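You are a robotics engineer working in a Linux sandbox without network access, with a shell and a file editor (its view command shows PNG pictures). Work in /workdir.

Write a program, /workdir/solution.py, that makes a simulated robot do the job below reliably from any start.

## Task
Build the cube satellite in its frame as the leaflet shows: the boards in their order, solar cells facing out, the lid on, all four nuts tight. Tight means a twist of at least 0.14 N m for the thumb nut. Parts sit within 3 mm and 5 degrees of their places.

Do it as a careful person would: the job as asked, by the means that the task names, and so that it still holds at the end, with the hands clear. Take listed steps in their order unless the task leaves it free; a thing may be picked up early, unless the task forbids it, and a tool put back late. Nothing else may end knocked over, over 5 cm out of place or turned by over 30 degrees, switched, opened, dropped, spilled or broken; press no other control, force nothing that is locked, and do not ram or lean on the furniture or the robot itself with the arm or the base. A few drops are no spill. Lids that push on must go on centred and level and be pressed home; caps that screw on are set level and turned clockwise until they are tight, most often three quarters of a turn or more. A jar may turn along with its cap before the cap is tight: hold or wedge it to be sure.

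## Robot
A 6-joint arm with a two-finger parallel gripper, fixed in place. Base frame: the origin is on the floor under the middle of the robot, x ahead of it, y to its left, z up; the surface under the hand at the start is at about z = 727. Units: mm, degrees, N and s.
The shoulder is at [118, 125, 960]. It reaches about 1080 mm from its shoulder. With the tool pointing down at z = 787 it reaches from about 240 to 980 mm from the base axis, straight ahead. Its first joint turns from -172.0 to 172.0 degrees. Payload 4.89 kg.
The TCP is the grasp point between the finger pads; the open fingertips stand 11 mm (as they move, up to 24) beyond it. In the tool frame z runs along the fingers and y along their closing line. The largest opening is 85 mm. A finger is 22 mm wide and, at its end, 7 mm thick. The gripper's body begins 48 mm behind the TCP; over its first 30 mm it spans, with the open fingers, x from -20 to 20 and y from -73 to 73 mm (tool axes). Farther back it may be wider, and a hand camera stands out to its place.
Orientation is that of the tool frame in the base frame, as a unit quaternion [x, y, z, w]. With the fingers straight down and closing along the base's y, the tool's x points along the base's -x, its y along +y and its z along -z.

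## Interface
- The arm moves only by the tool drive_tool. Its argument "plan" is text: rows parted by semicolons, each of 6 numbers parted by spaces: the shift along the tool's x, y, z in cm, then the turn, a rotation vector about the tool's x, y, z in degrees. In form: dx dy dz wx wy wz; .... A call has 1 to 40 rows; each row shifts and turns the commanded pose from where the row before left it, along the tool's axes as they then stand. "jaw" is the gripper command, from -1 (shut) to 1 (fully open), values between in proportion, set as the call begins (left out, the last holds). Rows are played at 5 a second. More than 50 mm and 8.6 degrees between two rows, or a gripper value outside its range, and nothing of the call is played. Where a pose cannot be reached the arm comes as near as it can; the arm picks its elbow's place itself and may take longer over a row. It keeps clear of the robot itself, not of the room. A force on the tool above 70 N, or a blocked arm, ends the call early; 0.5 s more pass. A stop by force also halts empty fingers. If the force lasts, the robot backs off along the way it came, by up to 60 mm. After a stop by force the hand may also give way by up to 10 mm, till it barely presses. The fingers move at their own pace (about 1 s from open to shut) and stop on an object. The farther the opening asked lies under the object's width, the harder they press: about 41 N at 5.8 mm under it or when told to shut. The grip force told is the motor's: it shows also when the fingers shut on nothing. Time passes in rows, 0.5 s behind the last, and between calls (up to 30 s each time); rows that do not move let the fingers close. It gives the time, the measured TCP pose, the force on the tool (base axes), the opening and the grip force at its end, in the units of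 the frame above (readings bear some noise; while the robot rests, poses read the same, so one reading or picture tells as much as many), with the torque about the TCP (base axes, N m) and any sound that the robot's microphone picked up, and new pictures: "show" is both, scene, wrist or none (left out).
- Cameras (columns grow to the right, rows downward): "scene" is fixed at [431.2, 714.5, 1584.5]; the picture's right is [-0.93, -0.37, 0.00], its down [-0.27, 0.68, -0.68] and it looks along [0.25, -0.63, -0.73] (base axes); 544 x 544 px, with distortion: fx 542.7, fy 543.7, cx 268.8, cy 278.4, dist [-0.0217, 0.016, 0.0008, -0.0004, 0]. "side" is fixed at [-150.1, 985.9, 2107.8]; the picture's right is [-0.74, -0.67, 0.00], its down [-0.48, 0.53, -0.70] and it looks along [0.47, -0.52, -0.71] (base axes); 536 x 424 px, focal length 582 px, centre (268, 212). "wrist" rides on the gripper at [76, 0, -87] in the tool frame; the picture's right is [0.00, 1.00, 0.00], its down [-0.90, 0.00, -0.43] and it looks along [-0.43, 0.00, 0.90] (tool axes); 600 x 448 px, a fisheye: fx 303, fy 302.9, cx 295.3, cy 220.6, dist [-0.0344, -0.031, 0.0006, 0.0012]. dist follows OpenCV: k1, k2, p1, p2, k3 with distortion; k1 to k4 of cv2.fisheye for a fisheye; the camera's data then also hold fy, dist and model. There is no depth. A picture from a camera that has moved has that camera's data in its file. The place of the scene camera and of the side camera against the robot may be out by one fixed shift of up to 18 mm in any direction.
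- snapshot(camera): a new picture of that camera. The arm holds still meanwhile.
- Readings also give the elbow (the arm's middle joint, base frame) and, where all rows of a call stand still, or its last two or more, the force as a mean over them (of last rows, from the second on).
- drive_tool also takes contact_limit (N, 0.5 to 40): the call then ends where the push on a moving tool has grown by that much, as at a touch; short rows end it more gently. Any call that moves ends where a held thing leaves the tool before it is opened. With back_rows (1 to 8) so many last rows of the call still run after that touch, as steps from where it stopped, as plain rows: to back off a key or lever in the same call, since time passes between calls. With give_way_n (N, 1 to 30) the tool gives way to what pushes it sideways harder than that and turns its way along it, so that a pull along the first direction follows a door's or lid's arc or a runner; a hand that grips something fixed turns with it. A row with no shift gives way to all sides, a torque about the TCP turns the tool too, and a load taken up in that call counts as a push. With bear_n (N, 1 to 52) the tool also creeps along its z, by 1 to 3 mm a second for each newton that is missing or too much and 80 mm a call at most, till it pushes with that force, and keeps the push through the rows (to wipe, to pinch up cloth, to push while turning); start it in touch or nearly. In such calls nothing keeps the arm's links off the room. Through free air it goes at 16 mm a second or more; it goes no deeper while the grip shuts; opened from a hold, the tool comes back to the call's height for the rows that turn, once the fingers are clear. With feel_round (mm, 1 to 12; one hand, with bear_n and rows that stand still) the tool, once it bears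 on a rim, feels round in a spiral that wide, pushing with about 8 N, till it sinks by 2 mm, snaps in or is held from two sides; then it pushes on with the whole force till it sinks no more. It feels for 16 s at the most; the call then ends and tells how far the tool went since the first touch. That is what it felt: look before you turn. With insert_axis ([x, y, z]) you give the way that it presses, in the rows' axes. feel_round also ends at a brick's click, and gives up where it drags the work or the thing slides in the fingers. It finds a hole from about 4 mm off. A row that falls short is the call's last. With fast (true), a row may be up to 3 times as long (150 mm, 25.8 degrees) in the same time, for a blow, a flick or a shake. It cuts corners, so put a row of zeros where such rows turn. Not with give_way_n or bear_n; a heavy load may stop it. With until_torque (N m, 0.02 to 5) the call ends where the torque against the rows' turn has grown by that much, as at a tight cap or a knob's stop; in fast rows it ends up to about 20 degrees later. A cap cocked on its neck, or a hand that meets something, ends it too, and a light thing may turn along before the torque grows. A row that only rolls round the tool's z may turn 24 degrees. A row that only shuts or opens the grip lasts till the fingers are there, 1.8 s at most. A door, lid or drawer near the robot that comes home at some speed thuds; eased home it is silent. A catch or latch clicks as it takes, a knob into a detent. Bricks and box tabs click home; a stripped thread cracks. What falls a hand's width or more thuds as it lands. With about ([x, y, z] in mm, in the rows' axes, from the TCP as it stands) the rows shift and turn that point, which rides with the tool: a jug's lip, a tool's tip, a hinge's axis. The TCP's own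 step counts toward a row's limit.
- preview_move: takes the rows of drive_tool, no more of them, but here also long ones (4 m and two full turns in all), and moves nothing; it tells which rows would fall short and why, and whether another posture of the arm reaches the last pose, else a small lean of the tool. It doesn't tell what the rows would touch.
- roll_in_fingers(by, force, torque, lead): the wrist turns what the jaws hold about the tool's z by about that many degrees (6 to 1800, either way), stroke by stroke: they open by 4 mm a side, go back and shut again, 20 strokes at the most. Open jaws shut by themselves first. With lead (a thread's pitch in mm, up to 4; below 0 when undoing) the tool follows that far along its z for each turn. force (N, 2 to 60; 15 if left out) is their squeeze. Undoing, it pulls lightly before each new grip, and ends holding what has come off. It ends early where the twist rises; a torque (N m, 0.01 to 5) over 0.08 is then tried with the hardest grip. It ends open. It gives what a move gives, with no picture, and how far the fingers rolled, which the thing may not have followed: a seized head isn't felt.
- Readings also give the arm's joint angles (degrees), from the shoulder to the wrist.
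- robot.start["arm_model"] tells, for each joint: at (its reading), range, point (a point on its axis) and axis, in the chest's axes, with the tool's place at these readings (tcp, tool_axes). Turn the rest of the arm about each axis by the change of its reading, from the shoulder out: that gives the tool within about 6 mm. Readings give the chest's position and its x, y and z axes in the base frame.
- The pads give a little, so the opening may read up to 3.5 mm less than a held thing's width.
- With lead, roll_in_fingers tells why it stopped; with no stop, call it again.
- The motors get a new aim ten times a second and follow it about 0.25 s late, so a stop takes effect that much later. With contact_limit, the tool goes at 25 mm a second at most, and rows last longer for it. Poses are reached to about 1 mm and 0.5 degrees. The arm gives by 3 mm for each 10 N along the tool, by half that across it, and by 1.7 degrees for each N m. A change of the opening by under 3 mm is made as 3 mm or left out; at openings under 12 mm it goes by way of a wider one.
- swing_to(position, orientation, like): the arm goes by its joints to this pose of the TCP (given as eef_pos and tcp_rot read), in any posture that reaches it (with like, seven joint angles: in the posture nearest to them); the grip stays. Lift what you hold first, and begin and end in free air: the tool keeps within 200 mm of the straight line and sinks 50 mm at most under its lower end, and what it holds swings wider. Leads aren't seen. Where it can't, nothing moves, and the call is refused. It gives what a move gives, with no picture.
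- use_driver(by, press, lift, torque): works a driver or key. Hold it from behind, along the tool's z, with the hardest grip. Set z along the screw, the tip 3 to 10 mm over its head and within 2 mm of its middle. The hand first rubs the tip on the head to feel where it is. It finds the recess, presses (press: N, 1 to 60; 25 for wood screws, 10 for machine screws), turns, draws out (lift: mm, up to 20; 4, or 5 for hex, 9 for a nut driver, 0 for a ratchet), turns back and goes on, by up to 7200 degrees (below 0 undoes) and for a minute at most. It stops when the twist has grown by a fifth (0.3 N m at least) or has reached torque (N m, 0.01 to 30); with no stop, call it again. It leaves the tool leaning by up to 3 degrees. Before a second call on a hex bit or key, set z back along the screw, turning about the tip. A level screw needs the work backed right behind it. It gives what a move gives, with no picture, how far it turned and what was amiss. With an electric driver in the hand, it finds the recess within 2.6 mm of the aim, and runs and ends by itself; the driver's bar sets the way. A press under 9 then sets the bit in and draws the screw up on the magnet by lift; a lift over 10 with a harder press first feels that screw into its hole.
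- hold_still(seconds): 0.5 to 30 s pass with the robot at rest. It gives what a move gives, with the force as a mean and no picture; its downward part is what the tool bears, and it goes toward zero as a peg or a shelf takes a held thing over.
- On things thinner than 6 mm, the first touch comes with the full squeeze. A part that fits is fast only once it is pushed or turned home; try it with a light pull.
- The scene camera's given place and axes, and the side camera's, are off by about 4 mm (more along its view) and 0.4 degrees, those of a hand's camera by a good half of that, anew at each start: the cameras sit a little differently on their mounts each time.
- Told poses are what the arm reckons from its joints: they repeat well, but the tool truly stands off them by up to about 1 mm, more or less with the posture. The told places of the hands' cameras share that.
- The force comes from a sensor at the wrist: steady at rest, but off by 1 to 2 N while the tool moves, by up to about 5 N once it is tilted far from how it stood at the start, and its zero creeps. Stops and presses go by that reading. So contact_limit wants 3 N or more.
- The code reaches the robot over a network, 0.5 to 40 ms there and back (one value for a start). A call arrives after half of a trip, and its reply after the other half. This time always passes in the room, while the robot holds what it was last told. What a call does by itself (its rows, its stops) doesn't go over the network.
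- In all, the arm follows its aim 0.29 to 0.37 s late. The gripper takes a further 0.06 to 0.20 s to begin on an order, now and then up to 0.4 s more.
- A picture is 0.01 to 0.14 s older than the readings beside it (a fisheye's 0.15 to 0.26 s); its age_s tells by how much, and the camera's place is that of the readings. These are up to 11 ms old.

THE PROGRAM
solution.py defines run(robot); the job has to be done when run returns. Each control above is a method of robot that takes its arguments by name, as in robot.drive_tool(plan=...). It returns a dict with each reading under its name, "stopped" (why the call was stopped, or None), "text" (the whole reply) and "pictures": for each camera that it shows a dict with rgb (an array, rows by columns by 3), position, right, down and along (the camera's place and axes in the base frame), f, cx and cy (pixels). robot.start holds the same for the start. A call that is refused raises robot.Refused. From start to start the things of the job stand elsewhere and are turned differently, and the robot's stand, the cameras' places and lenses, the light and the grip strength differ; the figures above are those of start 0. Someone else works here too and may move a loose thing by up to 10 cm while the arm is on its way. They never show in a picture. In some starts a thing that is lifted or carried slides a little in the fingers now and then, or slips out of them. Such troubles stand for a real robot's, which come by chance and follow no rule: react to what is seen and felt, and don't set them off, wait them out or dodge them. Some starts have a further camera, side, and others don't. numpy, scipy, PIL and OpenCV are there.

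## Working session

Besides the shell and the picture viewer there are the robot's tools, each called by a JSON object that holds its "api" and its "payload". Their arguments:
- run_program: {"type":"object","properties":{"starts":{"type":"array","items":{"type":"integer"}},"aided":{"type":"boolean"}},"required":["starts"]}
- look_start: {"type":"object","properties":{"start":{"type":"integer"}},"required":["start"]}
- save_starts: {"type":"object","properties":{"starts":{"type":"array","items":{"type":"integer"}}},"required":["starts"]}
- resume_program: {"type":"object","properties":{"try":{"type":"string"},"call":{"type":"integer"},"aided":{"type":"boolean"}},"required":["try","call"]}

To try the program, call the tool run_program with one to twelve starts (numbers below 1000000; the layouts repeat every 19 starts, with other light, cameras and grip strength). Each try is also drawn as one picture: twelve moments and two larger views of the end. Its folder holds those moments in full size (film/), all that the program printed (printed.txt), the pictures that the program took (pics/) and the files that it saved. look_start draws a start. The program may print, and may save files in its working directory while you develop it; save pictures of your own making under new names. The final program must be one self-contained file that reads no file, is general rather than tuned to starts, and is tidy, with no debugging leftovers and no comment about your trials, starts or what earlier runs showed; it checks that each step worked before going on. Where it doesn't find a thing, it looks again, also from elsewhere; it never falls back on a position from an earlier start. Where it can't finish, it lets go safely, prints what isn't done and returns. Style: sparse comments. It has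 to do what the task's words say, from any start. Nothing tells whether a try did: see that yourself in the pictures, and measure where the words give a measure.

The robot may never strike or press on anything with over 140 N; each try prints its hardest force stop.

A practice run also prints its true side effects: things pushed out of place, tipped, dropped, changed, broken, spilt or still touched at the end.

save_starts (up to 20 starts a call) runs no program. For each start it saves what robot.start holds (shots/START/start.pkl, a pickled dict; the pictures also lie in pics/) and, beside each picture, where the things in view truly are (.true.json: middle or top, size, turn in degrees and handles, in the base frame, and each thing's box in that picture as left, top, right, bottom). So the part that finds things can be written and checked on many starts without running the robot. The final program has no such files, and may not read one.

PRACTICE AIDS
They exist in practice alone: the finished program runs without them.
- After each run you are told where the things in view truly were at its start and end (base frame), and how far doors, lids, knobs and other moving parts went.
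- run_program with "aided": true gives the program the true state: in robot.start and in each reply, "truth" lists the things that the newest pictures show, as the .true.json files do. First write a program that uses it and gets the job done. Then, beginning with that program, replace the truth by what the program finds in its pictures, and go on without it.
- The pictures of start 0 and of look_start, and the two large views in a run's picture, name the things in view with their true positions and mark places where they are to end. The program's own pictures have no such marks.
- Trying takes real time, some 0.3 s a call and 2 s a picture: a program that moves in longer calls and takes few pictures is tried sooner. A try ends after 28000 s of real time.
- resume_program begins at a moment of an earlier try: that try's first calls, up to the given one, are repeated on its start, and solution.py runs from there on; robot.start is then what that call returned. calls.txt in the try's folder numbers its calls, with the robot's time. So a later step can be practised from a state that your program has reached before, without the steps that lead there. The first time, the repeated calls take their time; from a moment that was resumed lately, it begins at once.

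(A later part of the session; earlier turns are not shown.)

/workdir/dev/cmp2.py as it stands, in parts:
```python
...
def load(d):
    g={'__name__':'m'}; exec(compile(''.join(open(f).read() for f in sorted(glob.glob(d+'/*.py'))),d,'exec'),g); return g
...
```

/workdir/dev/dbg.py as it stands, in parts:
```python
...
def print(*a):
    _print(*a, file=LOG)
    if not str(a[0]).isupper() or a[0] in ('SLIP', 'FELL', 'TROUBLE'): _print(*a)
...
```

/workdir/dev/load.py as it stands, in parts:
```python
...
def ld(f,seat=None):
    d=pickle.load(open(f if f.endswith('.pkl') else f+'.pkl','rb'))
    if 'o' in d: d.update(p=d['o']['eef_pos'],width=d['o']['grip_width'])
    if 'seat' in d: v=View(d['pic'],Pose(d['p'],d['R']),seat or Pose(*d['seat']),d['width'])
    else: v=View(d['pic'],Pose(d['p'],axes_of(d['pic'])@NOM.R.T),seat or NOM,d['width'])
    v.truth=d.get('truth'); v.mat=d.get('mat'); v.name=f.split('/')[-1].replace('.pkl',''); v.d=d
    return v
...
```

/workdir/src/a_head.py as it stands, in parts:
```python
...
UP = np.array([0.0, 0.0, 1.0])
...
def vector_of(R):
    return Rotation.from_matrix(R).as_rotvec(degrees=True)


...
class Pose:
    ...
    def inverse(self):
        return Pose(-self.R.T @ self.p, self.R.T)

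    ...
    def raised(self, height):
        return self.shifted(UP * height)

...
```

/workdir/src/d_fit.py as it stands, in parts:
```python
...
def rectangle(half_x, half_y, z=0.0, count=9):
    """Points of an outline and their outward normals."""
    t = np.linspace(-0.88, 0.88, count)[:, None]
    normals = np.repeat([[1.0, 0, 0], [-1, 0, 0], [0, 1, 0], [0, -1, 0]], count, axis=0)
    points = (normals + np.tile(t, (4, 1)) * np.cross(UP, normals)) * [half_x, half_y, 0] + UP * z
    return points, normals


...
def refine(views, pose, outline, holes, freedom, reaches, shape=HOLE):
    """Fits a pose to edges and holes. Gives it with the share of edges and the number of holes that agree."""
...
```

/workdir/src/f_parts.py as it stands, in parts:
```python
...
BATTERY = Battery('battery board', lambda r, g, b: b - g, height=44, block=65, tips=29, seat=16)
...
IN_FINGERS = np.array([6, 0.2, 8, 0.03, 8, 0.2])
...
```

```bash
cd /workdir && cat src/h_job.py
```

```text
class Builder:
    def __init__(self, robot):
        self.arm = Arm(robot)
        self.bench = Bench(self.arm)
        self.kind = self.lead = self.goal = self.held = self.rest = self.drop = None
        self.failed = []

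    def room(self, hand, grip, part, ease):
        """How much room the hand has at a grip and on its way there; None if too little."""
        arm, bench = self.arm, self.bench
        before = hand @ Pose(-UP * APPROACH)
        there, coming = arm.body(hand, grip.opening, grip.width), arm.body(before, grip.opening)
        if bench.top().distances(there).min() < 0.5 + ease or not arm.reaches(before, -25, ease):
            return None
        halfway = arm.body(hand @ Pose(-UP * APPROACH / 2), grip.opening)
        room = bench.clearance(np.r_[there, halfway, arm.wrist(before)], part)
        return room if room > -2 and bench.lift(coming, 0, part) < 0 else None

    def fits(self, kind, grip, goal):
        """Whether the arm can bring a part into its guides with this grip."""
        hand = goal.raised(kind.mouth - kind.seat - 20) @ grip.hand
        return self.arm.reaches(hand, -25) and self.bench.lift(self.arm.body(hand, grip.opening), 2) < 0

    def choose_grip(self, kind, pose, goal, ease=0.0, part=None):
        """The best way to take a part, as a turn of the part's axes and a grip, or None."""
        options = []
        for twin, grip in itertools.product(kind.turns, kind.grips):
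            hand = pose @ twin @ grip.hand
            if hand.R[2, 2] < 0.2 and self.arm.reaches(hand, 8, ease) and not (ease and kind is PANEL and grip.rest):
                cost = grip.cost + (180 - hand.tilt) / 5 + 20 * abs(hand.R[2, 1]) + abs(self.arm.posture(hand)[1]) / 60
                cost += sum(40 for other in self.failed
                            if norm(other.p - hand.p) < 12 and norm(vector_of(other.R.T @ hand.R)) < 25)
                options.append((cost, hand, twin, grip))
        best = np.inf, None
        for cost, hand, twin, grip in sorted(options, key=lambda option: option[0]):
            if cost >= best[0]:
                break
            room = self.room(hand, grip, part or pose, ease)
            if room is None or kind is PANEL and grip.rest is None and not self.fits(kind, grip, goal):
                continue
            cost += 8 * max(0, 8 - room)
            if cost < best[0] and self.arm.confirms(hand):
                best = cost, (twin, grip)
        return best[1]

    def pick(self, kind, pose, twin, grip):
        arm, bench = self.arm, self.bench
        hand = pose @ twin @ grip.hand
        checked = pose in bench.fallen or kind is PANEL
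        self.kind, self.lead = kind, pose
        if not checked:
            seen = kind.locate(bench.look_from(hand.raised(50 if kind is NUT else 100), grip.opening), pose, 6)
            if seen is None or abs(wrap(seen.yaw - pose.yaw)) > 5:
                raise Trouble(f'the {kind.name} is no longer where it was')
            hand = seen @ twin @ grip.hand
        bench.misses.append((pose @ kind.core).p)
        self.failed.append(hand)
        before = arm.within_reach(hand @ Pose(-UP * APPROACH), 4)
        if checked:
            bench.travel(before, width=grip.opening)
        arm.settle(before)
        arm.lower(hand)
        if norm(arm.pose.p - hand.p) > 2.5:
            raise Trouble(f"the fingers don't get to the {kind.name}")
        widest = grip.width + 2 if grip.rest is None else grip.opening - 4
        if not grip.width - min(3.5, grip.width / 2) < arm.grip(0) < widest:
            raise Trouble(f"the {kind.name} isn't gripped right")
        bench.leads[kind].remove(pose)
        bench.misses.pop()
        self.failed.clear()
        # The pads square the part up; only its place along them depends on where the hand stood.
        missed = (arm.pose.inverse() @ hand).p * [1, 0, 1]
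        self.held, arm.holding = grip.hand.inverse().shifted(missed), True
        self.rest, self.drop = kind.rest if grip.rest is None else grip.rest, grip.drop

    def take(self, kind, goal):
        """Gets a part into the hand the right way round; False if it already lies in its guides."""
        self.goal = goal
        for _ in range(16):
            pose = self.bench.find(kind)
            if any(kind.in_guides(goal.inverse() @ pose @ twin) for twin in kind.turns):
                self.kind = kind
                self.bench.leads[kind].remove(pose)
                return False
            choice = self.choose_grip(kind, pose, goal)
            if choice is None:
                self.drag(kind, pose, goal)
                continue
            self.pick(kind, pose, *choice)
            if choice[1].rest is None:
                return True
            self.put_down()
        raise Trouble(f"the {kind.name} can't be taken the right way round")

    def drag_ends(self, kind, pose, places, costs, room):
        """The cells of the table to which a part is best slid, with the place and the turn that it is to have there."""
        bench = self.bench
        if not kind.lies_flat(pose):
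            cells = [(i, j) for i, j in np.argwhere(room > 15) if i > 24 and (i + j) % 4 == 0]
            return [(cell, places[cell], 0) for cell in sorted(cells, key=costs.__getitem__)[:30]]
        x = bench.edge + kind.half - OVERHANG
        cells = [(round(x / 10) + 50, column) for column in range(11, 90, 3)]
        cells.sort(key=lambda cell: costs[cell] + 5 * max(0, 20 - room[cell]))
        angles = sorted(range(-90, 91, 10), key=abs)
        return [(cell, bench.frame([x, 10 * cell[1] - 500, 0]), angle) for cell in cells for angle in angles]

    def plan_drag(self, kind, pose, goal):
        """Places on the way to where a part can be gripped, and how far it is to be turned at each."""
        bench = self.bench
        if kind.lies_flat(pose) and bench.edge is None:
            bench.feel_edge()
        start = np.r_[(pose @ kind.core).p[:2], bench.table]
        places, costs, room = bench.routes(kind, start, pose)
        for cell, end, angle in self.drag_ends(kind, pose, places, costs, room):
            if self.choose_grip(kind, kind.laid(pose, end, angle), goal, 4, pose):
                way = way_back(costs, cell)
                inner = ndimage.uniform_filter1d(places[way], 3, axis=0)[1:-1]
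                shares = np.cumsum(np.r_[0, np.clip(room[way][1:-1], 0.2, 30), 1])
                return np.r_[[start], inner, [end]], angle * shares / shares[-1]
        raise Trouble(f"the {kind.name} can't be reached")

    def clear_lane(self, kind, pose, route):
        """Moves one loose part that is in the way of another; tells whether there was one."""
        bench = self.bench
        for other, place in bench.loose(pose):
            gaps = other.box(place).distances(route)
            in_the_way = gaps.min() < min(1.25 * kind.half, gaps[0] - 5)
            if in_the_way and other is not PANEL and self.choose_grip(other, place, None):
                bench.leads[other].remove(place)
                bench.leads[other].insert(0, place)
                place = bench.find(other)
                choice = self.choose_grip(other, place, None)
                if choice is not None:
                    self.pick(other, place, *choice)
                    self.put_down(route)
                    return True
        return False

    def choose_drag(self, kind, pose, route, angles):
        """The opening and the poses of the hand that have the most room on a route."""
        arm, bench, core = self.arm, self.bench, pose @ kind.core
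        first = arm.posture(hand_at(route[0]))[0]
        options = []
        for width, yaw in itertools.product({0, 60 * kind.lies_flat(pose)}, range(-165, 166, 15)):
            tip = tip_length(width)
            hands = [arm.within_reach(hand_at([*p[:2], core.p[2] + 2 + tip], first + yaw + angle), 8, tip)
                     for p, angle in zip(route, angles * (width > 0))]
            if all(arm.reaches(hand, 5) for hand in hands):
                room = min(bench.clearance(arm.body(hand, width, every=3), pose) for hand in hands[::3])
                uneven = width * max(abs(hands[0].R[:, 1] @ core.R[:, 2]), *(abs(hand.R[2, 1]) for hand in hands))
                options.append((min(room, 15) - uneven + width / 5 - abs(yaw) / 60, width, hands))
        if not options:
            raise Trouble(f'the {kind.name} lies out of reach')
        return max(options, key=lambda option: option[0])[1:]

    def drag(self, kind, pose, goal):
        """Slides a part under the fingertips some way to where it can be gripped: a flat one to the table's edge."""
        arm, bench = self.arm, self.bench
        route, angles = self.plan_drag(kind, pose, goal)
        if self.clear_lane(kind, pose, route):
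            return
        normal = (pose @ kind.core).R[:, 2]
        sloping = abs(normal[2]) < 0.995 and kind is not NUT
        count, step = (7, 2) if sloping else (22, 7)
        uphill = -50 * normal[2] * normal * [1, 1, 0] * sloping
        if len(route) > 1.4 * count:
            route, angles = route[:count], angles[:count]
        width, hands = self.choose_drag(kind, pose, route + uphill, angles)
        bench.travel(hands[0].at_height(kind.box(pose).points()[:, 2].max() + tip_length(width) + 12), width=width)
        reached = 0
        if not arm.lower(hands[0].raised(-8), 3):
            arm.drive([STILL] * 3, bear_n=4)
            for reached in [*range(3, len(hands) - 2, 3), len(hands) - 1]:
                free = arm.go(hands[reached].at_height(arm.aim.p[2]), step=step, swing=4, bear_n=4, contact_limit=12)
                if not free or arm.force[2] < 1:
                    break
        bench.leads[kind].remove(pose)
        bench.note(kind, kind.laid(pose, route[reached], angles[reached]), True)
        arm.go(arm.within_reach(arm.aim.raised(40), 3), step=8)

    def hand_for(self, pose):
        """The pose of the hand that brings the held part to a pose."""
        return self.arm.within_reach(pose @ self.held.inverse(), 3, self.held.p[2])

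    def carry(self, pose):
        self.bench.travel(self.hand_for(pose), self.kind.box(self.held).points())

    def free_place(self, lane):
        """A pose near the hand, off a lane, in which the held part can be put down and taken again."""
        kind, arm, bench = self.kind, self.arm, self.bench
        attitude = kind.attitude(self.held, self.rest).raised(self.drop)
        places = [bench.frame([x, y, 0]) for x in range(-250, -80, 20) for y in range(-380, 381, 20)]
        places = [p for p in places if all(norm((p - q)[:2]) > 75 + 1.4 * kind.half for q in lane)]
        places.sort(key=lambda p: norm(p - arm.pose.p))
        yaws = sorted(range(-180, 180, 30), key=lambda yaw: abs(yaw - arm.angles(arm.aim)[2]))
        upright = isinstance(kind, Plate) and self.rest == 0
        for room, place in itertools.product((55, 30, 15), places):
            if bench.clearance(place[None]) > room + kind.half:
                for yaw in yaws:
                    hand = level(place, yaw) @ attitude
                    hands = [hand, hand @ self.held @ kind.grips[0].hand] if upright else [hand]
                    if (all(arm.reaches(h, 30, 12) and bench.clearance(arm.body(h, 85)) > 12 for h in hands)
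                            and bench.top().distances(arm.wrist(hand)).min() > 10
                            and bench.clearance(kind.box(hand @ self.held).points()) > room
                            and bench.on_mat(place + 130 * hand.R[:, 2], -50)):
                        return hand @ self.held
        raise Trouble('there is no free place on the mat')

    def put_down(self, lane=()):
        kind, arm = self.kind, self.arm
        pose = self.free_place(lane)
        upright = self.rest == 0 and self.held.tilt > 148
        self.carry(pose.raised(30))
        arm.lower(self.hand_for(pose.raised(-6)), 4)
        self.bench.note(kind, pose.raised(-self.drop), not upright)
        self.release(16)
        self.kind = None
        arm.go(arm.within_reach(arm.aim @ Pose(-UP * APPROACH), 4), step=10)

    def release(self, extra):
        self.arm.holding = False
        self.arm.grip(self.arm.width + extra)

    def offset(self, goal):
        """How the held part stands against its place."""
        return goal.inverse() @ self.arm.pose @ self.held

    def engaged(self, unloaded):
        """Whether the held part resists a small push to either side."""
        arm, forces = self.arm, []
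        for shift in np.array([1, -2, 1]) * (5 if self.kind is PANEL else 3):
            arm.drive([np.array([0, shift, 0, 0, 0, 0]), STILL, STILL])
            forces.append((arm.force - unloaded) @ arm.pose.R[:, 1])
        return min(-forces[0], forces[1]) > 1.1

    def enter(self, goal):
        """Brings the held part over its place and into the mouth of its rods or slots."""
        arm, kind = self.arm, self.kind
        over, mouth = goal.raised(142 - kind.seat), kind.mouth - kind.seat
        self.carry(over)
        for reach in (2.5, 4, 5):
            if isinstance(kind, Plate):
                held = kind.in_hand(self.bench.look(), self.held)
                if held is None:
                    raise Trouble(f"the {kind.name} doesn't sit right in the fingers")
                self.held = held
            arm.settle(self.hand_for(over))
            unloaded = arm.force
            if not arm.lower(self.hand_for(goal.raised(mouth - 6)), 4):
                arm.drive([STILL] * 2, bear_n=8, feel_round=reach, insert_axis=list(-arm.pose.R[2]))
            off = self.offset(goal)
            if off.p[2] < mouth - 2.5 and abs(off.p[1]) < 2.2 and abs(off.yaw) < 2.5 and self.engaged(unloaded):
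                return
            arm.rise(self.hand_for(over).p[2], step=10)
        raise Trouble(f"the {kind.name} doesn't go in")

    def slide_down(self, goal):
        """Lowers the held part on its rods or in its slots, easing off where it rubs."""
        arm = self.arm
        if self.kind is PANEL:
            goal = goal.raised(self.bench.lift(arm.body(self.hand_for(goal), 12), 2))
        for _ in range(4):
            arm.resync()
            part = arm.aim.shifted(arm.force * [0.15, 0.15, 0]) @ self.held
            if arm.lower(self.hand_for(level(part.p, part.yaw).at_height(goal.p[2] - 2)), 10):
                return
            if self.offset(goal).p[2] < 2:
                return
        if self.offset(goal).p[2] > 12:
            raise Trouble(f'the {self.kind.name} jams')

    def press_home(self, goal, force):
        """Presses on the top of a part with shut fingers and checks its height."""
        arm, kind = self.arm, self.kind
        hand = hand_at(goal(UP * (kind.height + tip_length(0))), arm.angles(arm.aim)[2])
        arm.grip(0)
        arm.go(arm.within_reach(hand.raised(10), 3), step=6, contact_limit=12)
        arm.lower(arm.within_reach(hand.raised(-4), 3))
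        arm.drive([STILL] * 5, bear_n=force)
        gap = arm.pose.p[2] - hand.p[2]
        arm.go(arm.within_reach(arm.aim.raised(25), 3), width=12)
        if not -2.6 < gap < 1.6:
            raise Trouble(f"the {kind.name} isn't home: its top is off by {gap:.1f} mm")

    def withdraw(self):
        """Lets go of the held part and lifts the fingers over its top."""
        arm = self.arm
        top = self.kind.box(arm.pose @ self.held).points()[:, 2].max()
        self.release(10)
        arm.rise(arm.aim.p[2] + top + 8 - arm.body(arm.aim, 0)[:, 2].min(), step=15)

    def fit(self, kind, goal):
        """Puts a board, a panel or the lid in its place."""
        if self.take(kind, goal):
            self.enter(goal)
            with contextlib.suppress(Slipped):
                self.slide_down(goal)
            self.withdraw()
        else:
            over = hand_at(goal(UP * (kind.mouth - kind.seat + kind.height + 35)), goal.yaw)
            self.bench.travel(self.arm.within_reach(over), width=0)
        self.press_home(goal, 8 if kind is PANEL else 20)
        self.done(goal)

    def done(self, goal):
        self.bench.fitted.append((self.kind, goal))
        if self.kind.count == 1:
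            self.bench.leads[self.kind].clear()
        self.kind = None

    def regrip_nut(self, place, yaw):
        arm = self.arm
        arm.grip(28)
        hand = hand_at(place + UP * 39, arm.posture(hand_at(place))[0] + yaw)
        arm.roll(arm.angles(arm.aim)[2] - arm.angles(hand)[2], 23)
        arm.move(hand)
        if not 16 < arm.grip(0) < 22:
            raise Trouble("the nut isn't on its rod")

    def run_down(self, place):
        """Turns the nut until it bears on the lid."""
        for stroke in range(12):
            self.regrip_nut(place, 150)
            free = self.arm.roll(300, 20, THREAD_PITCH, until_torque=0.08)
            if not free and stroke > 3:
                return
        raise Trouble("the nut doesn't run down its thread")

    def tighten(self, place):
        arm = self.arm
        for torque in (0.19, 0.19, 0.16, 0.16):
            self.regrip_nut(place, 60)
            free = arm.roll(90, 2.5, until_torque=torque)
            if not free:
                arm.roll(10, 2.5)
                return
        raise Failure("a nut doesn't get tight")

    def screw_nut(self, goal):
        arm = self.arm
        if self.take(NUT, goal):
            self.enter(goal)
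            with contextlib.suppress(Slipped):
                arm.lower(self.hand_for(goal), 4)
            self.release(9)
        else:
            self.bench.travel(hand_at(goal.p + UP * 70), width=28)
        self.run_down(goal.p)
        self.tighten(goal.p)
        self.held = arm.pose.inverse() @ goal
        self.withdraw()
        self.press_home(goal, 4)
        self.done(goal)

    def let_go(self):
        """Puts down what the hand holds, or opens it and backs off."""
        arm = self.arm
        if arm.holding:
            return self.put_down()
        arm.grip(max(24, arm.width + 10))
        back = arm.within_reach(arm.aim @ Pose(-UP * APPROACH), 4)
        if self.bench.clearance(arm.wrist(back)) > 0:
            arm.go(back, step=15)

    def recover(self):
        """Frees the hand and looks for the part that was lost or missed."""
        bench, place = self.bench, self.arm.pose.p
        self.let_go()
        if self.kind is not None:
            bench.leads[self.kind] = [lead for lead in bench.leads[self.kind] if lead is not self.lead]
            bench.search(self.kind, place, [self.lead, self.goal])
            self.kind = None

    def attempt(self, step, *arguments):
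        for number in range(10):
            try:
                if number:
                    self.recover()
                return step(*arguments)
            except Trouble as trouble:
                print(f'Trouble: {trouble}.')
        raise Failure('a step went wrong too often')

    def steps(self):
        frame = self.bench.frame
        steps = [(kind.name, self.fit, kind, frame.raised(kind.seat)) for kind in (BATTERY, COMPUTER, RADIO)]
        steps += [(f'{name} panel', self.fit, PANEL, frame @ level(UP * PANEL.seat, side) @ Pose([0, 46, 0]))
                  for name, side in (('back', -90), ('left', 0), ('right', 180), ('front', 90))]
        steps += [(LID.name, self.fit, LID, frame.raised(LID.seat))]
        steps += [(f'nut {k}', self.screw_nut, frame @ Pose(rod + UP * NUT.seat)) for k, rod in enumerate(RODS, 1)]
        return steps


def run(robot):
    builder = Builder(robot)
    steps = [('the whole job',)]
    try:
        builder.attempt(builder.bench.find_frame)
        builder.attempt(builder.bench.survey)
        steps = builder.steps()
        while steps:
            builder.attempt(*steps[0][1:])
            steps.pop(0)
        builder.arm.rise(builder.bench.table + 300, width=85)
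        print('The satellite is built.')
    except (Trouble, Failure) as trouble:
        print(f"Stopped: {trouble}. Not done: {', '.join(step[0] for step in steps)}.")
        with contextlib.suppress(Trouble):
            builder.let_go()
            builder.arm.rise(builder.bench.table + 300)
```

```bash
cd /workdir && cat src/d_fit.py && cat dev/t20.py dev/t21.py
```

```text
# A round spot's radius, that of its surround, and whether it is dark.
HOLE, LID_HOLE, SCREW, NUT_HOLE = (3.0, 4.8, True), (3.0, 4.8, False), (1.8, 3.2, True), (3.2, 6.5, True)


def ramp(x, low, high):
    return np.clip((x - low) / (high - low), 0, 1)


def tinted(view, tint):
    """How much of a colour each pixel has, set against the mat."""
    levels = np.log((cv2.GaussianBlur(view.rgb, (0, 0), 0.7) + 6) / (view.mat + 6)).astype(np.float32)
    return tint(*np.moveaxis(levels, -1, 0))


def vote(view, points, tint, par):
    """By how much the points that a view sees have more of a colour than par, in sum."""
    return (view.sample(points, tinted(view, tint)) - par) @ view.sees(points)


def rectangle(half_x, half_y, z=0.0, count=9):
    """Points of an outline and their outward normals."""
    t = np.linspace(-0.88, 0.88, count)[:, None]
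    normals = np.repeat([[1.0, 0, 0], [-1, 0, 0], [0, 1, 0], [0, -1, 0]], count, axis=0)
    points = (normals + np.tile(t, (4, 1)) * np.cross(UP, normals)) * [half_x, half_y, 0] + UP * z
    return points, normals


def joined(*outlines):
    return tuple(np.concatenate(part) for part in zip(*outlines))


def placed(outline, pose):
    return pose(outline[0]), outline[1] @ pose.R.T


def spread(pose, reach, step, yaws=(0,)):
    """Positions and rotations round a pose."""
    places = pose(grid(reach, step).reshape(-1, 3))
    turns = np.array([pose.R @ turn(UP * yaw) for yaw in yaws])
    return np.repeat(places, len(turns), axis=0), np.tile(turns, (len(places), 1, 1))


def best_outline(view, image, outline, poses, gaps, contrast):
    """The pose at which the image is most clearly higher inside the outline than outside."""
    points, normals = outline
    sides = np.concatenate([points + side * gap * normals for side in (-1, 1) for gap in gaps])
    pixels = view.project(np.einsum('nij,kj->nki', poses[1], sides) + poses[0][:, None])
    inner, outer = np.split(lookup(image, pixels), 2, axis=1)
    seen = np.minimum(*np.split(lookup(view.clear, pixels), 2, axis=1))
    scores = (np.tanh((inner - outer) / contrast) * seen).sum(1) / np.maximum(seen.sum(1), 0.7 * seen.shape[1])
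    i = scores.argmax()
    return scores[i], Pose(poses[0][i], poses[1][i])


def summits(values, size, count):
    """Cells of the highest local maxima of a map."""
    cells = np.argwhere((values == ndimage.maximum_filter(values, size)) & (values > 0))
    return [tuple(c) for c in sorted(cells, key=lambda c: -values[tuple(c)])[:count]]


def ring_mean(image, inner, outer, step):
    radius = norm(grid(outer, step))
    zone = ((radius >= inner) & (radius <= outer)).astype(np.float32)
    return cv2.filter2D(image.astype(np.float32), -1, zone / zone.sum())


def spot_map(view, pose, reach, radius, rim, dark, step=0.25):
    """How well each place round a pose matches a round spot: a dark one, or any that differs from its surround."""
    picture = view.plan(pose, reach + rim, step)
    picture = -picture.mean(-1) if dark else norm(picture - np.median(picture, axis=(0, 1)))
    distance = norm(grid(rim, step))
    pattern = cv2.GaussianBlur((distance < radius).astype(np.float32), (0, 0), 0.7 / step)
    scores = cv2.matchTemplate(picture, pattern, cv2.TM_CCOEFF_NORMED, mask=(distance < rim).astype(np.float32))
    return np.nan_to_num(scores, posinf=0, neginf=0) * view.sees(pose.p)


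def find_spot(view, pose, reach, shape):
    """The pixel of a round spot near a pose."""
    scores = spot_map(view, pose, reach, *shape)
    i, j = np.unravel_index(scores.argmax(), scores.shape)
    if scores[i, j] < 0.75 or not (0 < i < len(scores) - 1 and 0 < j < len(scores) - 1):
        return None
    fine = [0.5 * (a - c) / (a - 2 * b + c - 1e-9) for a, b, c in (scores[i - 1:i + 2, j], scores[i, j - 1:j + 2])]
    return view.project(pose(np.r_[(np.add([i, j], fine) - len(scores) // 2) * 0.25, 0]))


def match_holes(view, pose, holes, shape, reach=7):
    """How many holes show when a pose is shifted to fit them best, and that shift."""
    maps = [spot_map(view, pose @ Pose(hole), reach, *shape, step=0.5) for hole in holes]
    scores = sum(ndimage.maximum_filter(ramp(m, 0.55, 0.85), 3) + 0.1 * m for m in maps)
    cell = np.unravel_index(scores.argmax(), scores.shape)
    return scores[cell], Pose(grid(reach, 0.5)[cell])


def find_edges(view, pose, outline, reach):
    """Outline points with the pixel and the direction of the sharpest change across each."""
    points, normals = outline
    t = np.linspace(-reach - 1, reach + 1, 41)
    across = points[:, None] + t[:, None] * normals[:, None]
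    along = np.cross(UP, normals)[:, None]
    colours = sum(view.sample(pose(across + a * along)) for a in (-1.5, -0.75, 0, 0.75, 1.5)) / 5
    change = norm(ndimage.gaussian_filter1d(colours, 0.5 / (t[1] - t[0]), axis=1, order=1)) / (t[1] - t[0])
    k = np.clip((change * (1 - 0.3 * np.abs(t / reach))).argmax(1), 1, len(t) - 2)
    a, b, c = (change[np.arange(len(k)), k + d] for d in (-1, 0, 1))
    shift = t[k] + (t[1] - t[0]) * np.clip(0.5 * (a - c) / (a - 2 * b + c - 1e-9), -1, 1)
    found = points + shift[:, None] * normals
    pixels = view.project(pose(found))
    direction = view.project(pose(found + along[:, 0])) - pixels
    direction = direction[:, ::-1] * [1, -1] / norm(direction)[:, None]
    good = (b > 4) & (np.abs(shift) < reach) & view.sees(pose(points))
    return points[good], pixels[good], direction[good]


def refine(views, pose, outline, holes, freedom, reaches, shape=HOLE):
    """Fits a pose to edges and holes. Gives it with the share of edges and the number of holes that agree."""
    def misses(x):
        moved = pose.nudged(x * freedom)
        of_edges = [((view.project(moved(points)) - pixels) * across).sum(1)
                    for view, (points, pixels, across) in zip(views, edges)]
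        of_holes = [view.project(moved(hole)) - pixel for view, hole, pixel in spots if pixel is not None]
        return np.concatenate(of_edges) / 0.6, np.reshape(of_holes, (-1, 2)) / 0.25

    x = np.zeros(6)
    for reach in reaches:
        start = pose.nudged(x * freedom)
        edges = [find_edges(view, start, outline, reach) for view in views]
        spots = [(view, hole, find_spot(view, start @ Pose(hole), reach, shape)) for view in views for hole in holes]
        loss = 'soft_l1' if reach > 2 else 'cauchy'
        x = least_squares(lambda x: np.concatenate([*misses(x), x], axis=None), x, loss=loss, f_scale=1.5).x
    of_edges, of_holes = misses(x)
    pose = pose.nudged(x * freedom)
    share = (np.abs(of_edges) < 2).sum() / max(1, sum(view.sees(pose(outline[0])).sum() for view in views))
    return pose, share, (norm(of_holes) < 5).sum()


def facing(views, pose):
    """The views that see the side of a plane to which its z points."""
    return [view for view in views if pose.inverse()(view.camera.p)[2] > 0.3 * norm(view.camera.p - pose.p)]


def sphere(count):
    """Rotations that spread the z axis evenly, from up to down."""
    k = np.arange(count) + 0.5
    tilts, headings = np.degrees(np.arccos(1 - 2 * k / count)), k * np.pi * (3 - 5 ** 0.5)
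    return turn(np.c_[np.cos(headings), np.sin(headings), 0 * k] * tilts[:, None])


def shell(inside, outside):
    """Points with the weights that tell a shape from what surrounds it."""
    counts = np.array([len(inside), len(outside)])
    return np.r_[inside, outside], np.repeat([1, -0.7] / counts, counts)


class Cloud:
    """How surely each point of a block of the room shows a part's colour in all views that see it."""

    def __init__(self, views, kind, low, high, step):
        self.low, self.step = low, step
        ticks = [np.arange(a, b + step, step) for a, b in zip(low, high)]
        self.points = np.stack(np.meshgrid(*ticks, indexing='ij'), -1)
        seen = np.array([view.sees(self.points) for view in views])
        shares = np.array([view.sample(self.points, tinted(view, kind.likeness)) for view in views])
        self.witnesses = seen.sum(0)
        self.values = (((shares * seen).sum(0) + 0.3) / (self.witnesses + 0.5)) ** 3

    def fill(self, boxes, margin, value):
        for box in boxes:
            corners = (box.points() - self.low + [[[-margin]], [[margin]]]).reshape(-1, 3) / self.step
            near = tuple(slice(max(0, int(a)), max(0, int(b) + 2)) for a, b in zip(corners.min(0), corners.max(0)))
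            self.values[near][box.distances(self.points[near]) < margin] = value

    def blurred(self, blur):
        return ndimage.gaussian_filter(self.values, blur / self.step)

    def match(self, kind, middle):
        """The pose of a part's core that encloses the cloud best, with its score."""
        def best(R, p):
            cells = (points @ np.swapaxes(R, -1, -2) + p[..., None, :] - self.low) / self.step
            scores = ndimage.map_coordinates(values, np.moveaxis(cells, -1, 0), order=1) @ weights
            scores += kind.flatness * R[..., 2, 2] ** 40
            order = np.argsort(-scores.max(1))[:keep]
            return (a[order, scores.argmax(1)[order]] for a in (R, p, scores))

        points, weights = kind.shell
        random = np.random.default_rng(0)
        places = middle + 0.24 * kind.half * np.array(list(itertools.product(range(-2, 3), repeat=3)))
        values, keep = self.blurred(0.12 * kind.half), 60
        R, p, scores = best(np.repeat(kind.rotations[:, None], len(places), axis=1),
                            np.tile(places, (len(kind.rotations), 1, 1)))
        for blur, keep in zip((0.1, 0.08, 0.06, 0.04, 0.03, 0.02), (40, 24, 12, 6, 3, 1)):
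            values = self.blurred(blur * kind.half)
            for size in blur * 0.7 ** np.arange(4):
                jolts = random.normal(size=(len(p), 40, 6)) * size * (np.arange(40) > 0)[:, None]
                tips = turn(np.degrees(jolts[..., 3:]).reshape(-1, 3)).reshape(-1, 40, 3, 3)
                R, p, scores = best(tips @ R[:, None], p[:, None] + 0.7 * kind.half * jolts[..., :3])
        return scores[0], Pose(p[0], R[0])
import sys; sys.path.insert(0,'/workdir/dev')
from load import *
KINDS={k.name:k for k in (BATTERY,COMPUTER,RADIO,LID)}
def fits(f):
    v=ld(f); self=KINDS[v.d['kind']]; expected=Pose(*v.d['held'])
    points, normals = rectangle(self.half, self.half, self.top, 22)
    front = points[:, 0] < self.seen_in_hand
    out=[refine([v], (v.tool @ expected).raised(-sag), (points[front], normals[front]), self.holes[[1, 3]], IN_FINGERS, (3, 2, 1.2), self.hole) for sag in (0, 3, 6, 10)]
    return v,self,expected,points[front],out
def show(f):
    v,k,e,pts,out=fits(f); E=v.tool@e
    for p,s,h in out: d=E.inverse()@p; print(v.name,d.p.round(1),vector_of(d.R).round(1),round(s,2),h)
    best=max(out,key=lambda f:f[1]+0.2*f[2])[0]
    im=cv2.resize(bgr(v.rgb*1.3),None,fx=3,fy=3,interpolation=cv2.INTER_CUBIC)
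    for P,c in ((E,(0,255,0)),(best,(0,0,255))):
        for q in v.project(P(np.r_[pts,k.holes[[1,3]]])): cv2.circle(im,tuple(((q+0.5)*3-0.5).round().astype(int)),1,c,-1)
    return im[430:900,520:1260]
if __name__=='__main__':
    fs=sorted(glob.glob('runs/042_start50/*_enter.pkl'))
    sheet([show(f) for f in (fs[0],fs[3])],2,scale=0.9)
from t20 import *
from multiprocessing import Pool
def one(f):
    try: v,k,e,pts,out=fits(f)
    except Exception as x: return
    E=v.tool@e; p,s,h=max(out,key=lambda f:f[1]+0.2*f[2]); d=E.inverse()@p
    mid=k.holes[[1,3]].mean(0)
    T=[t for t in v.truth or [] if k.name in t['name']]
    tr=T and ((T[0]['centre']-E(UP*k.height/2))@E.R).round(1).tolist()+[T[0]['tilt']]
    px=norm(v.project(p(np.r_[pts,k.holes[[1,3]]]))-v.project(E(np.r_[pts,k.holes[[1,3]]]))).mean()
    return f[5:-10],k.name,d.p[[0,2]],(d(mid)-mid)[[0,2]],vector_of(d.R)[1],s,h,px,tr,E.tilt
if __name__=='__main__':
    with Pool(2) as p: R=[r for r in p.map(one,sorted(glob.glob('runs/0[1-4]*/*_enter.pkl')),10) if r]
    pickle.dump(R,open('dev/inhand.pkl','wb'))
    for n in KINDS:
        r=[x for x in R if x[1]==n]; q=[x for x in r if x[7]<1.5]
        print(n,len(r),len(q),'pitch',np.percentile([x[4] for x in q],[0,5,50,95,100]),'mid x',np.percentile([x[3][0] for x in q],[0,50,100]),'z',np.percentile([x[3][1] for x in q],[0,50,100]))
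    for x in R:
        if x[7]>=1.5 or abs(x[4])>2.5: print(x[0],x[1][:5],x[2].round(1),x[3].round(1),'pitch %.1f s %.2f h %d px %.1f'%x[4:8],x[8],round(x[9],1))
```

```bash
cd /workdir && cat > dev/t22.py <<'E'
from t20 import *
from multiprocessing import Pool
def one(f):
    v=ld(f)
    if v.d['kind']!='battery board': return
    k=BATTERY; e=Pose(*v.d['held']); E=v.tool@e
    points, normals = rectangle(k.half, k.half, k.top, 22); front = points[:, 0] < k.seen_in_hand
    res=[]
    for fr in (8,0.03):
        F=IN_FINGERS.copy(); F[4]=fr
        out=[refine([v], E.raised(-sag), (points[front], normals[front]), k.holes[[1, 3]], F, (3, 2, 1.2), k.hole) for sag in (0, 3, 6, 10)]
        p,s,h=max(out,key=lambda f:f[1]+0.2*f[2]); d=E.inverse()@p
        res.append((d.p[0],d.p[2],vector_of(d.R)[1],s,h))
    T=[t for t in v.truth or [] if k.name in t['name']]
    tr=T and ((T[0]['centre']-E(UP*k.height/2))@E.R).round(1).tolist()+[T[0]['tilt']]
    return f[5:-10],np.array(res),tr,E.tilt
def safe(f):
    try: return one(f)
    except Exception as x: return
if __name__=='__main__':
    with Pool(2) as p: R=[r for r in p.map(safe,sorted(glob.glob('runs/0[1-4]*/*_enter.pkl')),10) if r]
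    pickle.dump(R,open('dev/inhand_b.pkl','wb'))
    A=np.array([r[1][1] for r in R]); print(len(R)); print(np.percentile(A,[0,5,25,50,75,95,100],axis=0).round(2))
    for r in R:
        b=r[1][1]
        if abs(b[0])>1.0 or abs(b[1])>1.0 or b[3]+0.2*b[4]<0.85: print(r[0],r[1].round(1).tolist(),r[2],round(r[3],1))
E
cd /workdir && time python dev/t22.py
```

```text
100
[[-1.08 -4.39 -0.    0.97  0.  ]
 [-0.63 -0.46 -0.    1.    0.  ]
 [-0.43 -0.19 -0.    1.    1.  ]
 [-0.21 -0.01 -0.    1.    1.  ]
 [-0.04  0.14 -0.    1.    2.  ]
 [ 0.11  0.26  0.    1.    2.  ]
 [ 0.31  0.37  0.    1.    2.  ]]
027_start7/020 [[1.3, -0.2, -3.4, 1.0, 2.0], [-0.3, -1.9, -0.0, 1.0, 1.0]] [-0.9, 0.1, -2.5, 1] 0.6
029_start9/020 [[-0.5, -4.5, 0.2, 1.0, 1.0], [-0.4, -4.4, 0.0, 1.0, 1.0]] [-1.4, 0.5, -6.2, 3] 0.0
042_start52/020 [[-0.8, -4.3, 0.5, 1.0, 1.0], [-0.6, -4.1, 0.0, 1.0, 1.0]] [] 0.5
042_start53/020 [[0.0, 1.3, -2.4, 1.0, 2.0], [-1.1, 0.1, -0.0, 1.0, 2.0]] [] 0.0
real	0m14.964s
user	0m28.431s
sys	0m0.150s
```

```bash
cd /workdir && cat > dev/t23.py <<'E'
import pickle, numpy as np
R=pickle.load(open('dev/inhand.pkl','rb'))
for n in ('computer board','radio board','lid'):
    r=[x for x in R if x[1]==n]
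    print(n,len(r),np.percentile([x[4] for x in r],[0,5,50,95,100]).round(1))
    for x in r:
        foot=-x[2][1]>1.2 or abs(x[2][0])>1.2
        mid=-x[3][1]>1.0 or abs(x[3][0])>1.2
        if foot or mid: print('  ',x[0],foot,mid,x[2].round(1),x[3].round(1),round(x[4],1),x[8])
E
python dev/t23.py
```

```text
computer board 93 [-2.3 -1.  -0.2  2.8  5.4]
   014_start1/030 True True [-1.3 -2.4] [-0.3 -1.2] 2.4 [0.3, 0.2, -2.6, 2]
   018_start3/025 True True [-1.9 -3. ] [-0.7 -1.6] 2.7 [-0.4, 0.9, -2.4, 3]
   019_start3/026 True True [-1.9 -3.7] [-0.2 -1.6] 4.0 [-0.6, 0.2, -2.6, 4]
   027_start1/023 True True [-2.5 -5.2] [-0.4 -2.8] 4.8 [-0.5, -0.3, -4.5, 5]
   029_start3/025 True True [-2.4 -4.5] [-0.3 -2.1] 4.7 [-0.8, -0.3, -4.6, 4]
   033_start20/023 True True [-2.1 -2.9] [-0.9 -1.4] 2.8 []
   034_start2/039 True False [1.4 0.4] [ 0.5 -0.9] -2.3 [0.2, -0.2, 1.2, 0]
   035_start11/055 True False [-1.  -1.7] [-0.3 -0.9] 1.5 [-0.6, 0.4, -1.5, 2]
   035_start17/045 True False [-0.5 -1.8] [ 0.2 -0.9] 1.7 [0.2, 0.8, -1.3, 2]
   037_start16/023 True True [-3.2 -7.4] [-0.8 -4.7] 5.4 [-0.5, 0.2, -8.1, 6]
   041_start41/025 True False [-1.5 -1.8] [-0.5 -0.5] 2.5 []
   042_start52/023 True True [-1.3 -2.1] [-0.6 -1.2] 1.7 []
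radio board 84 [-2.  -1.3 -0.6 -0.   2.2]
   018_start3/028 True False [-1.1 -2. ] [-0.2 -1. ] 1.9 [0.1, -0.4, -1.4, 3]
   034_start15/058 True True [-1.9 -3.3] [-0.9 -2.2] 2.2 [-1.2, -0.2, -3.8, 2]
   034_start2/050 True True [-1.2 -2.4] [-0.5 -1.6] 1.7 [-0.9, 0.0, -1.4, 3]
lid 50 [-0.4 -0.2  0.2  0.5  0.6]
   041_start41/080 True True [-2.4 -0. ] [-2.4 -0. ] 0.0 []
```

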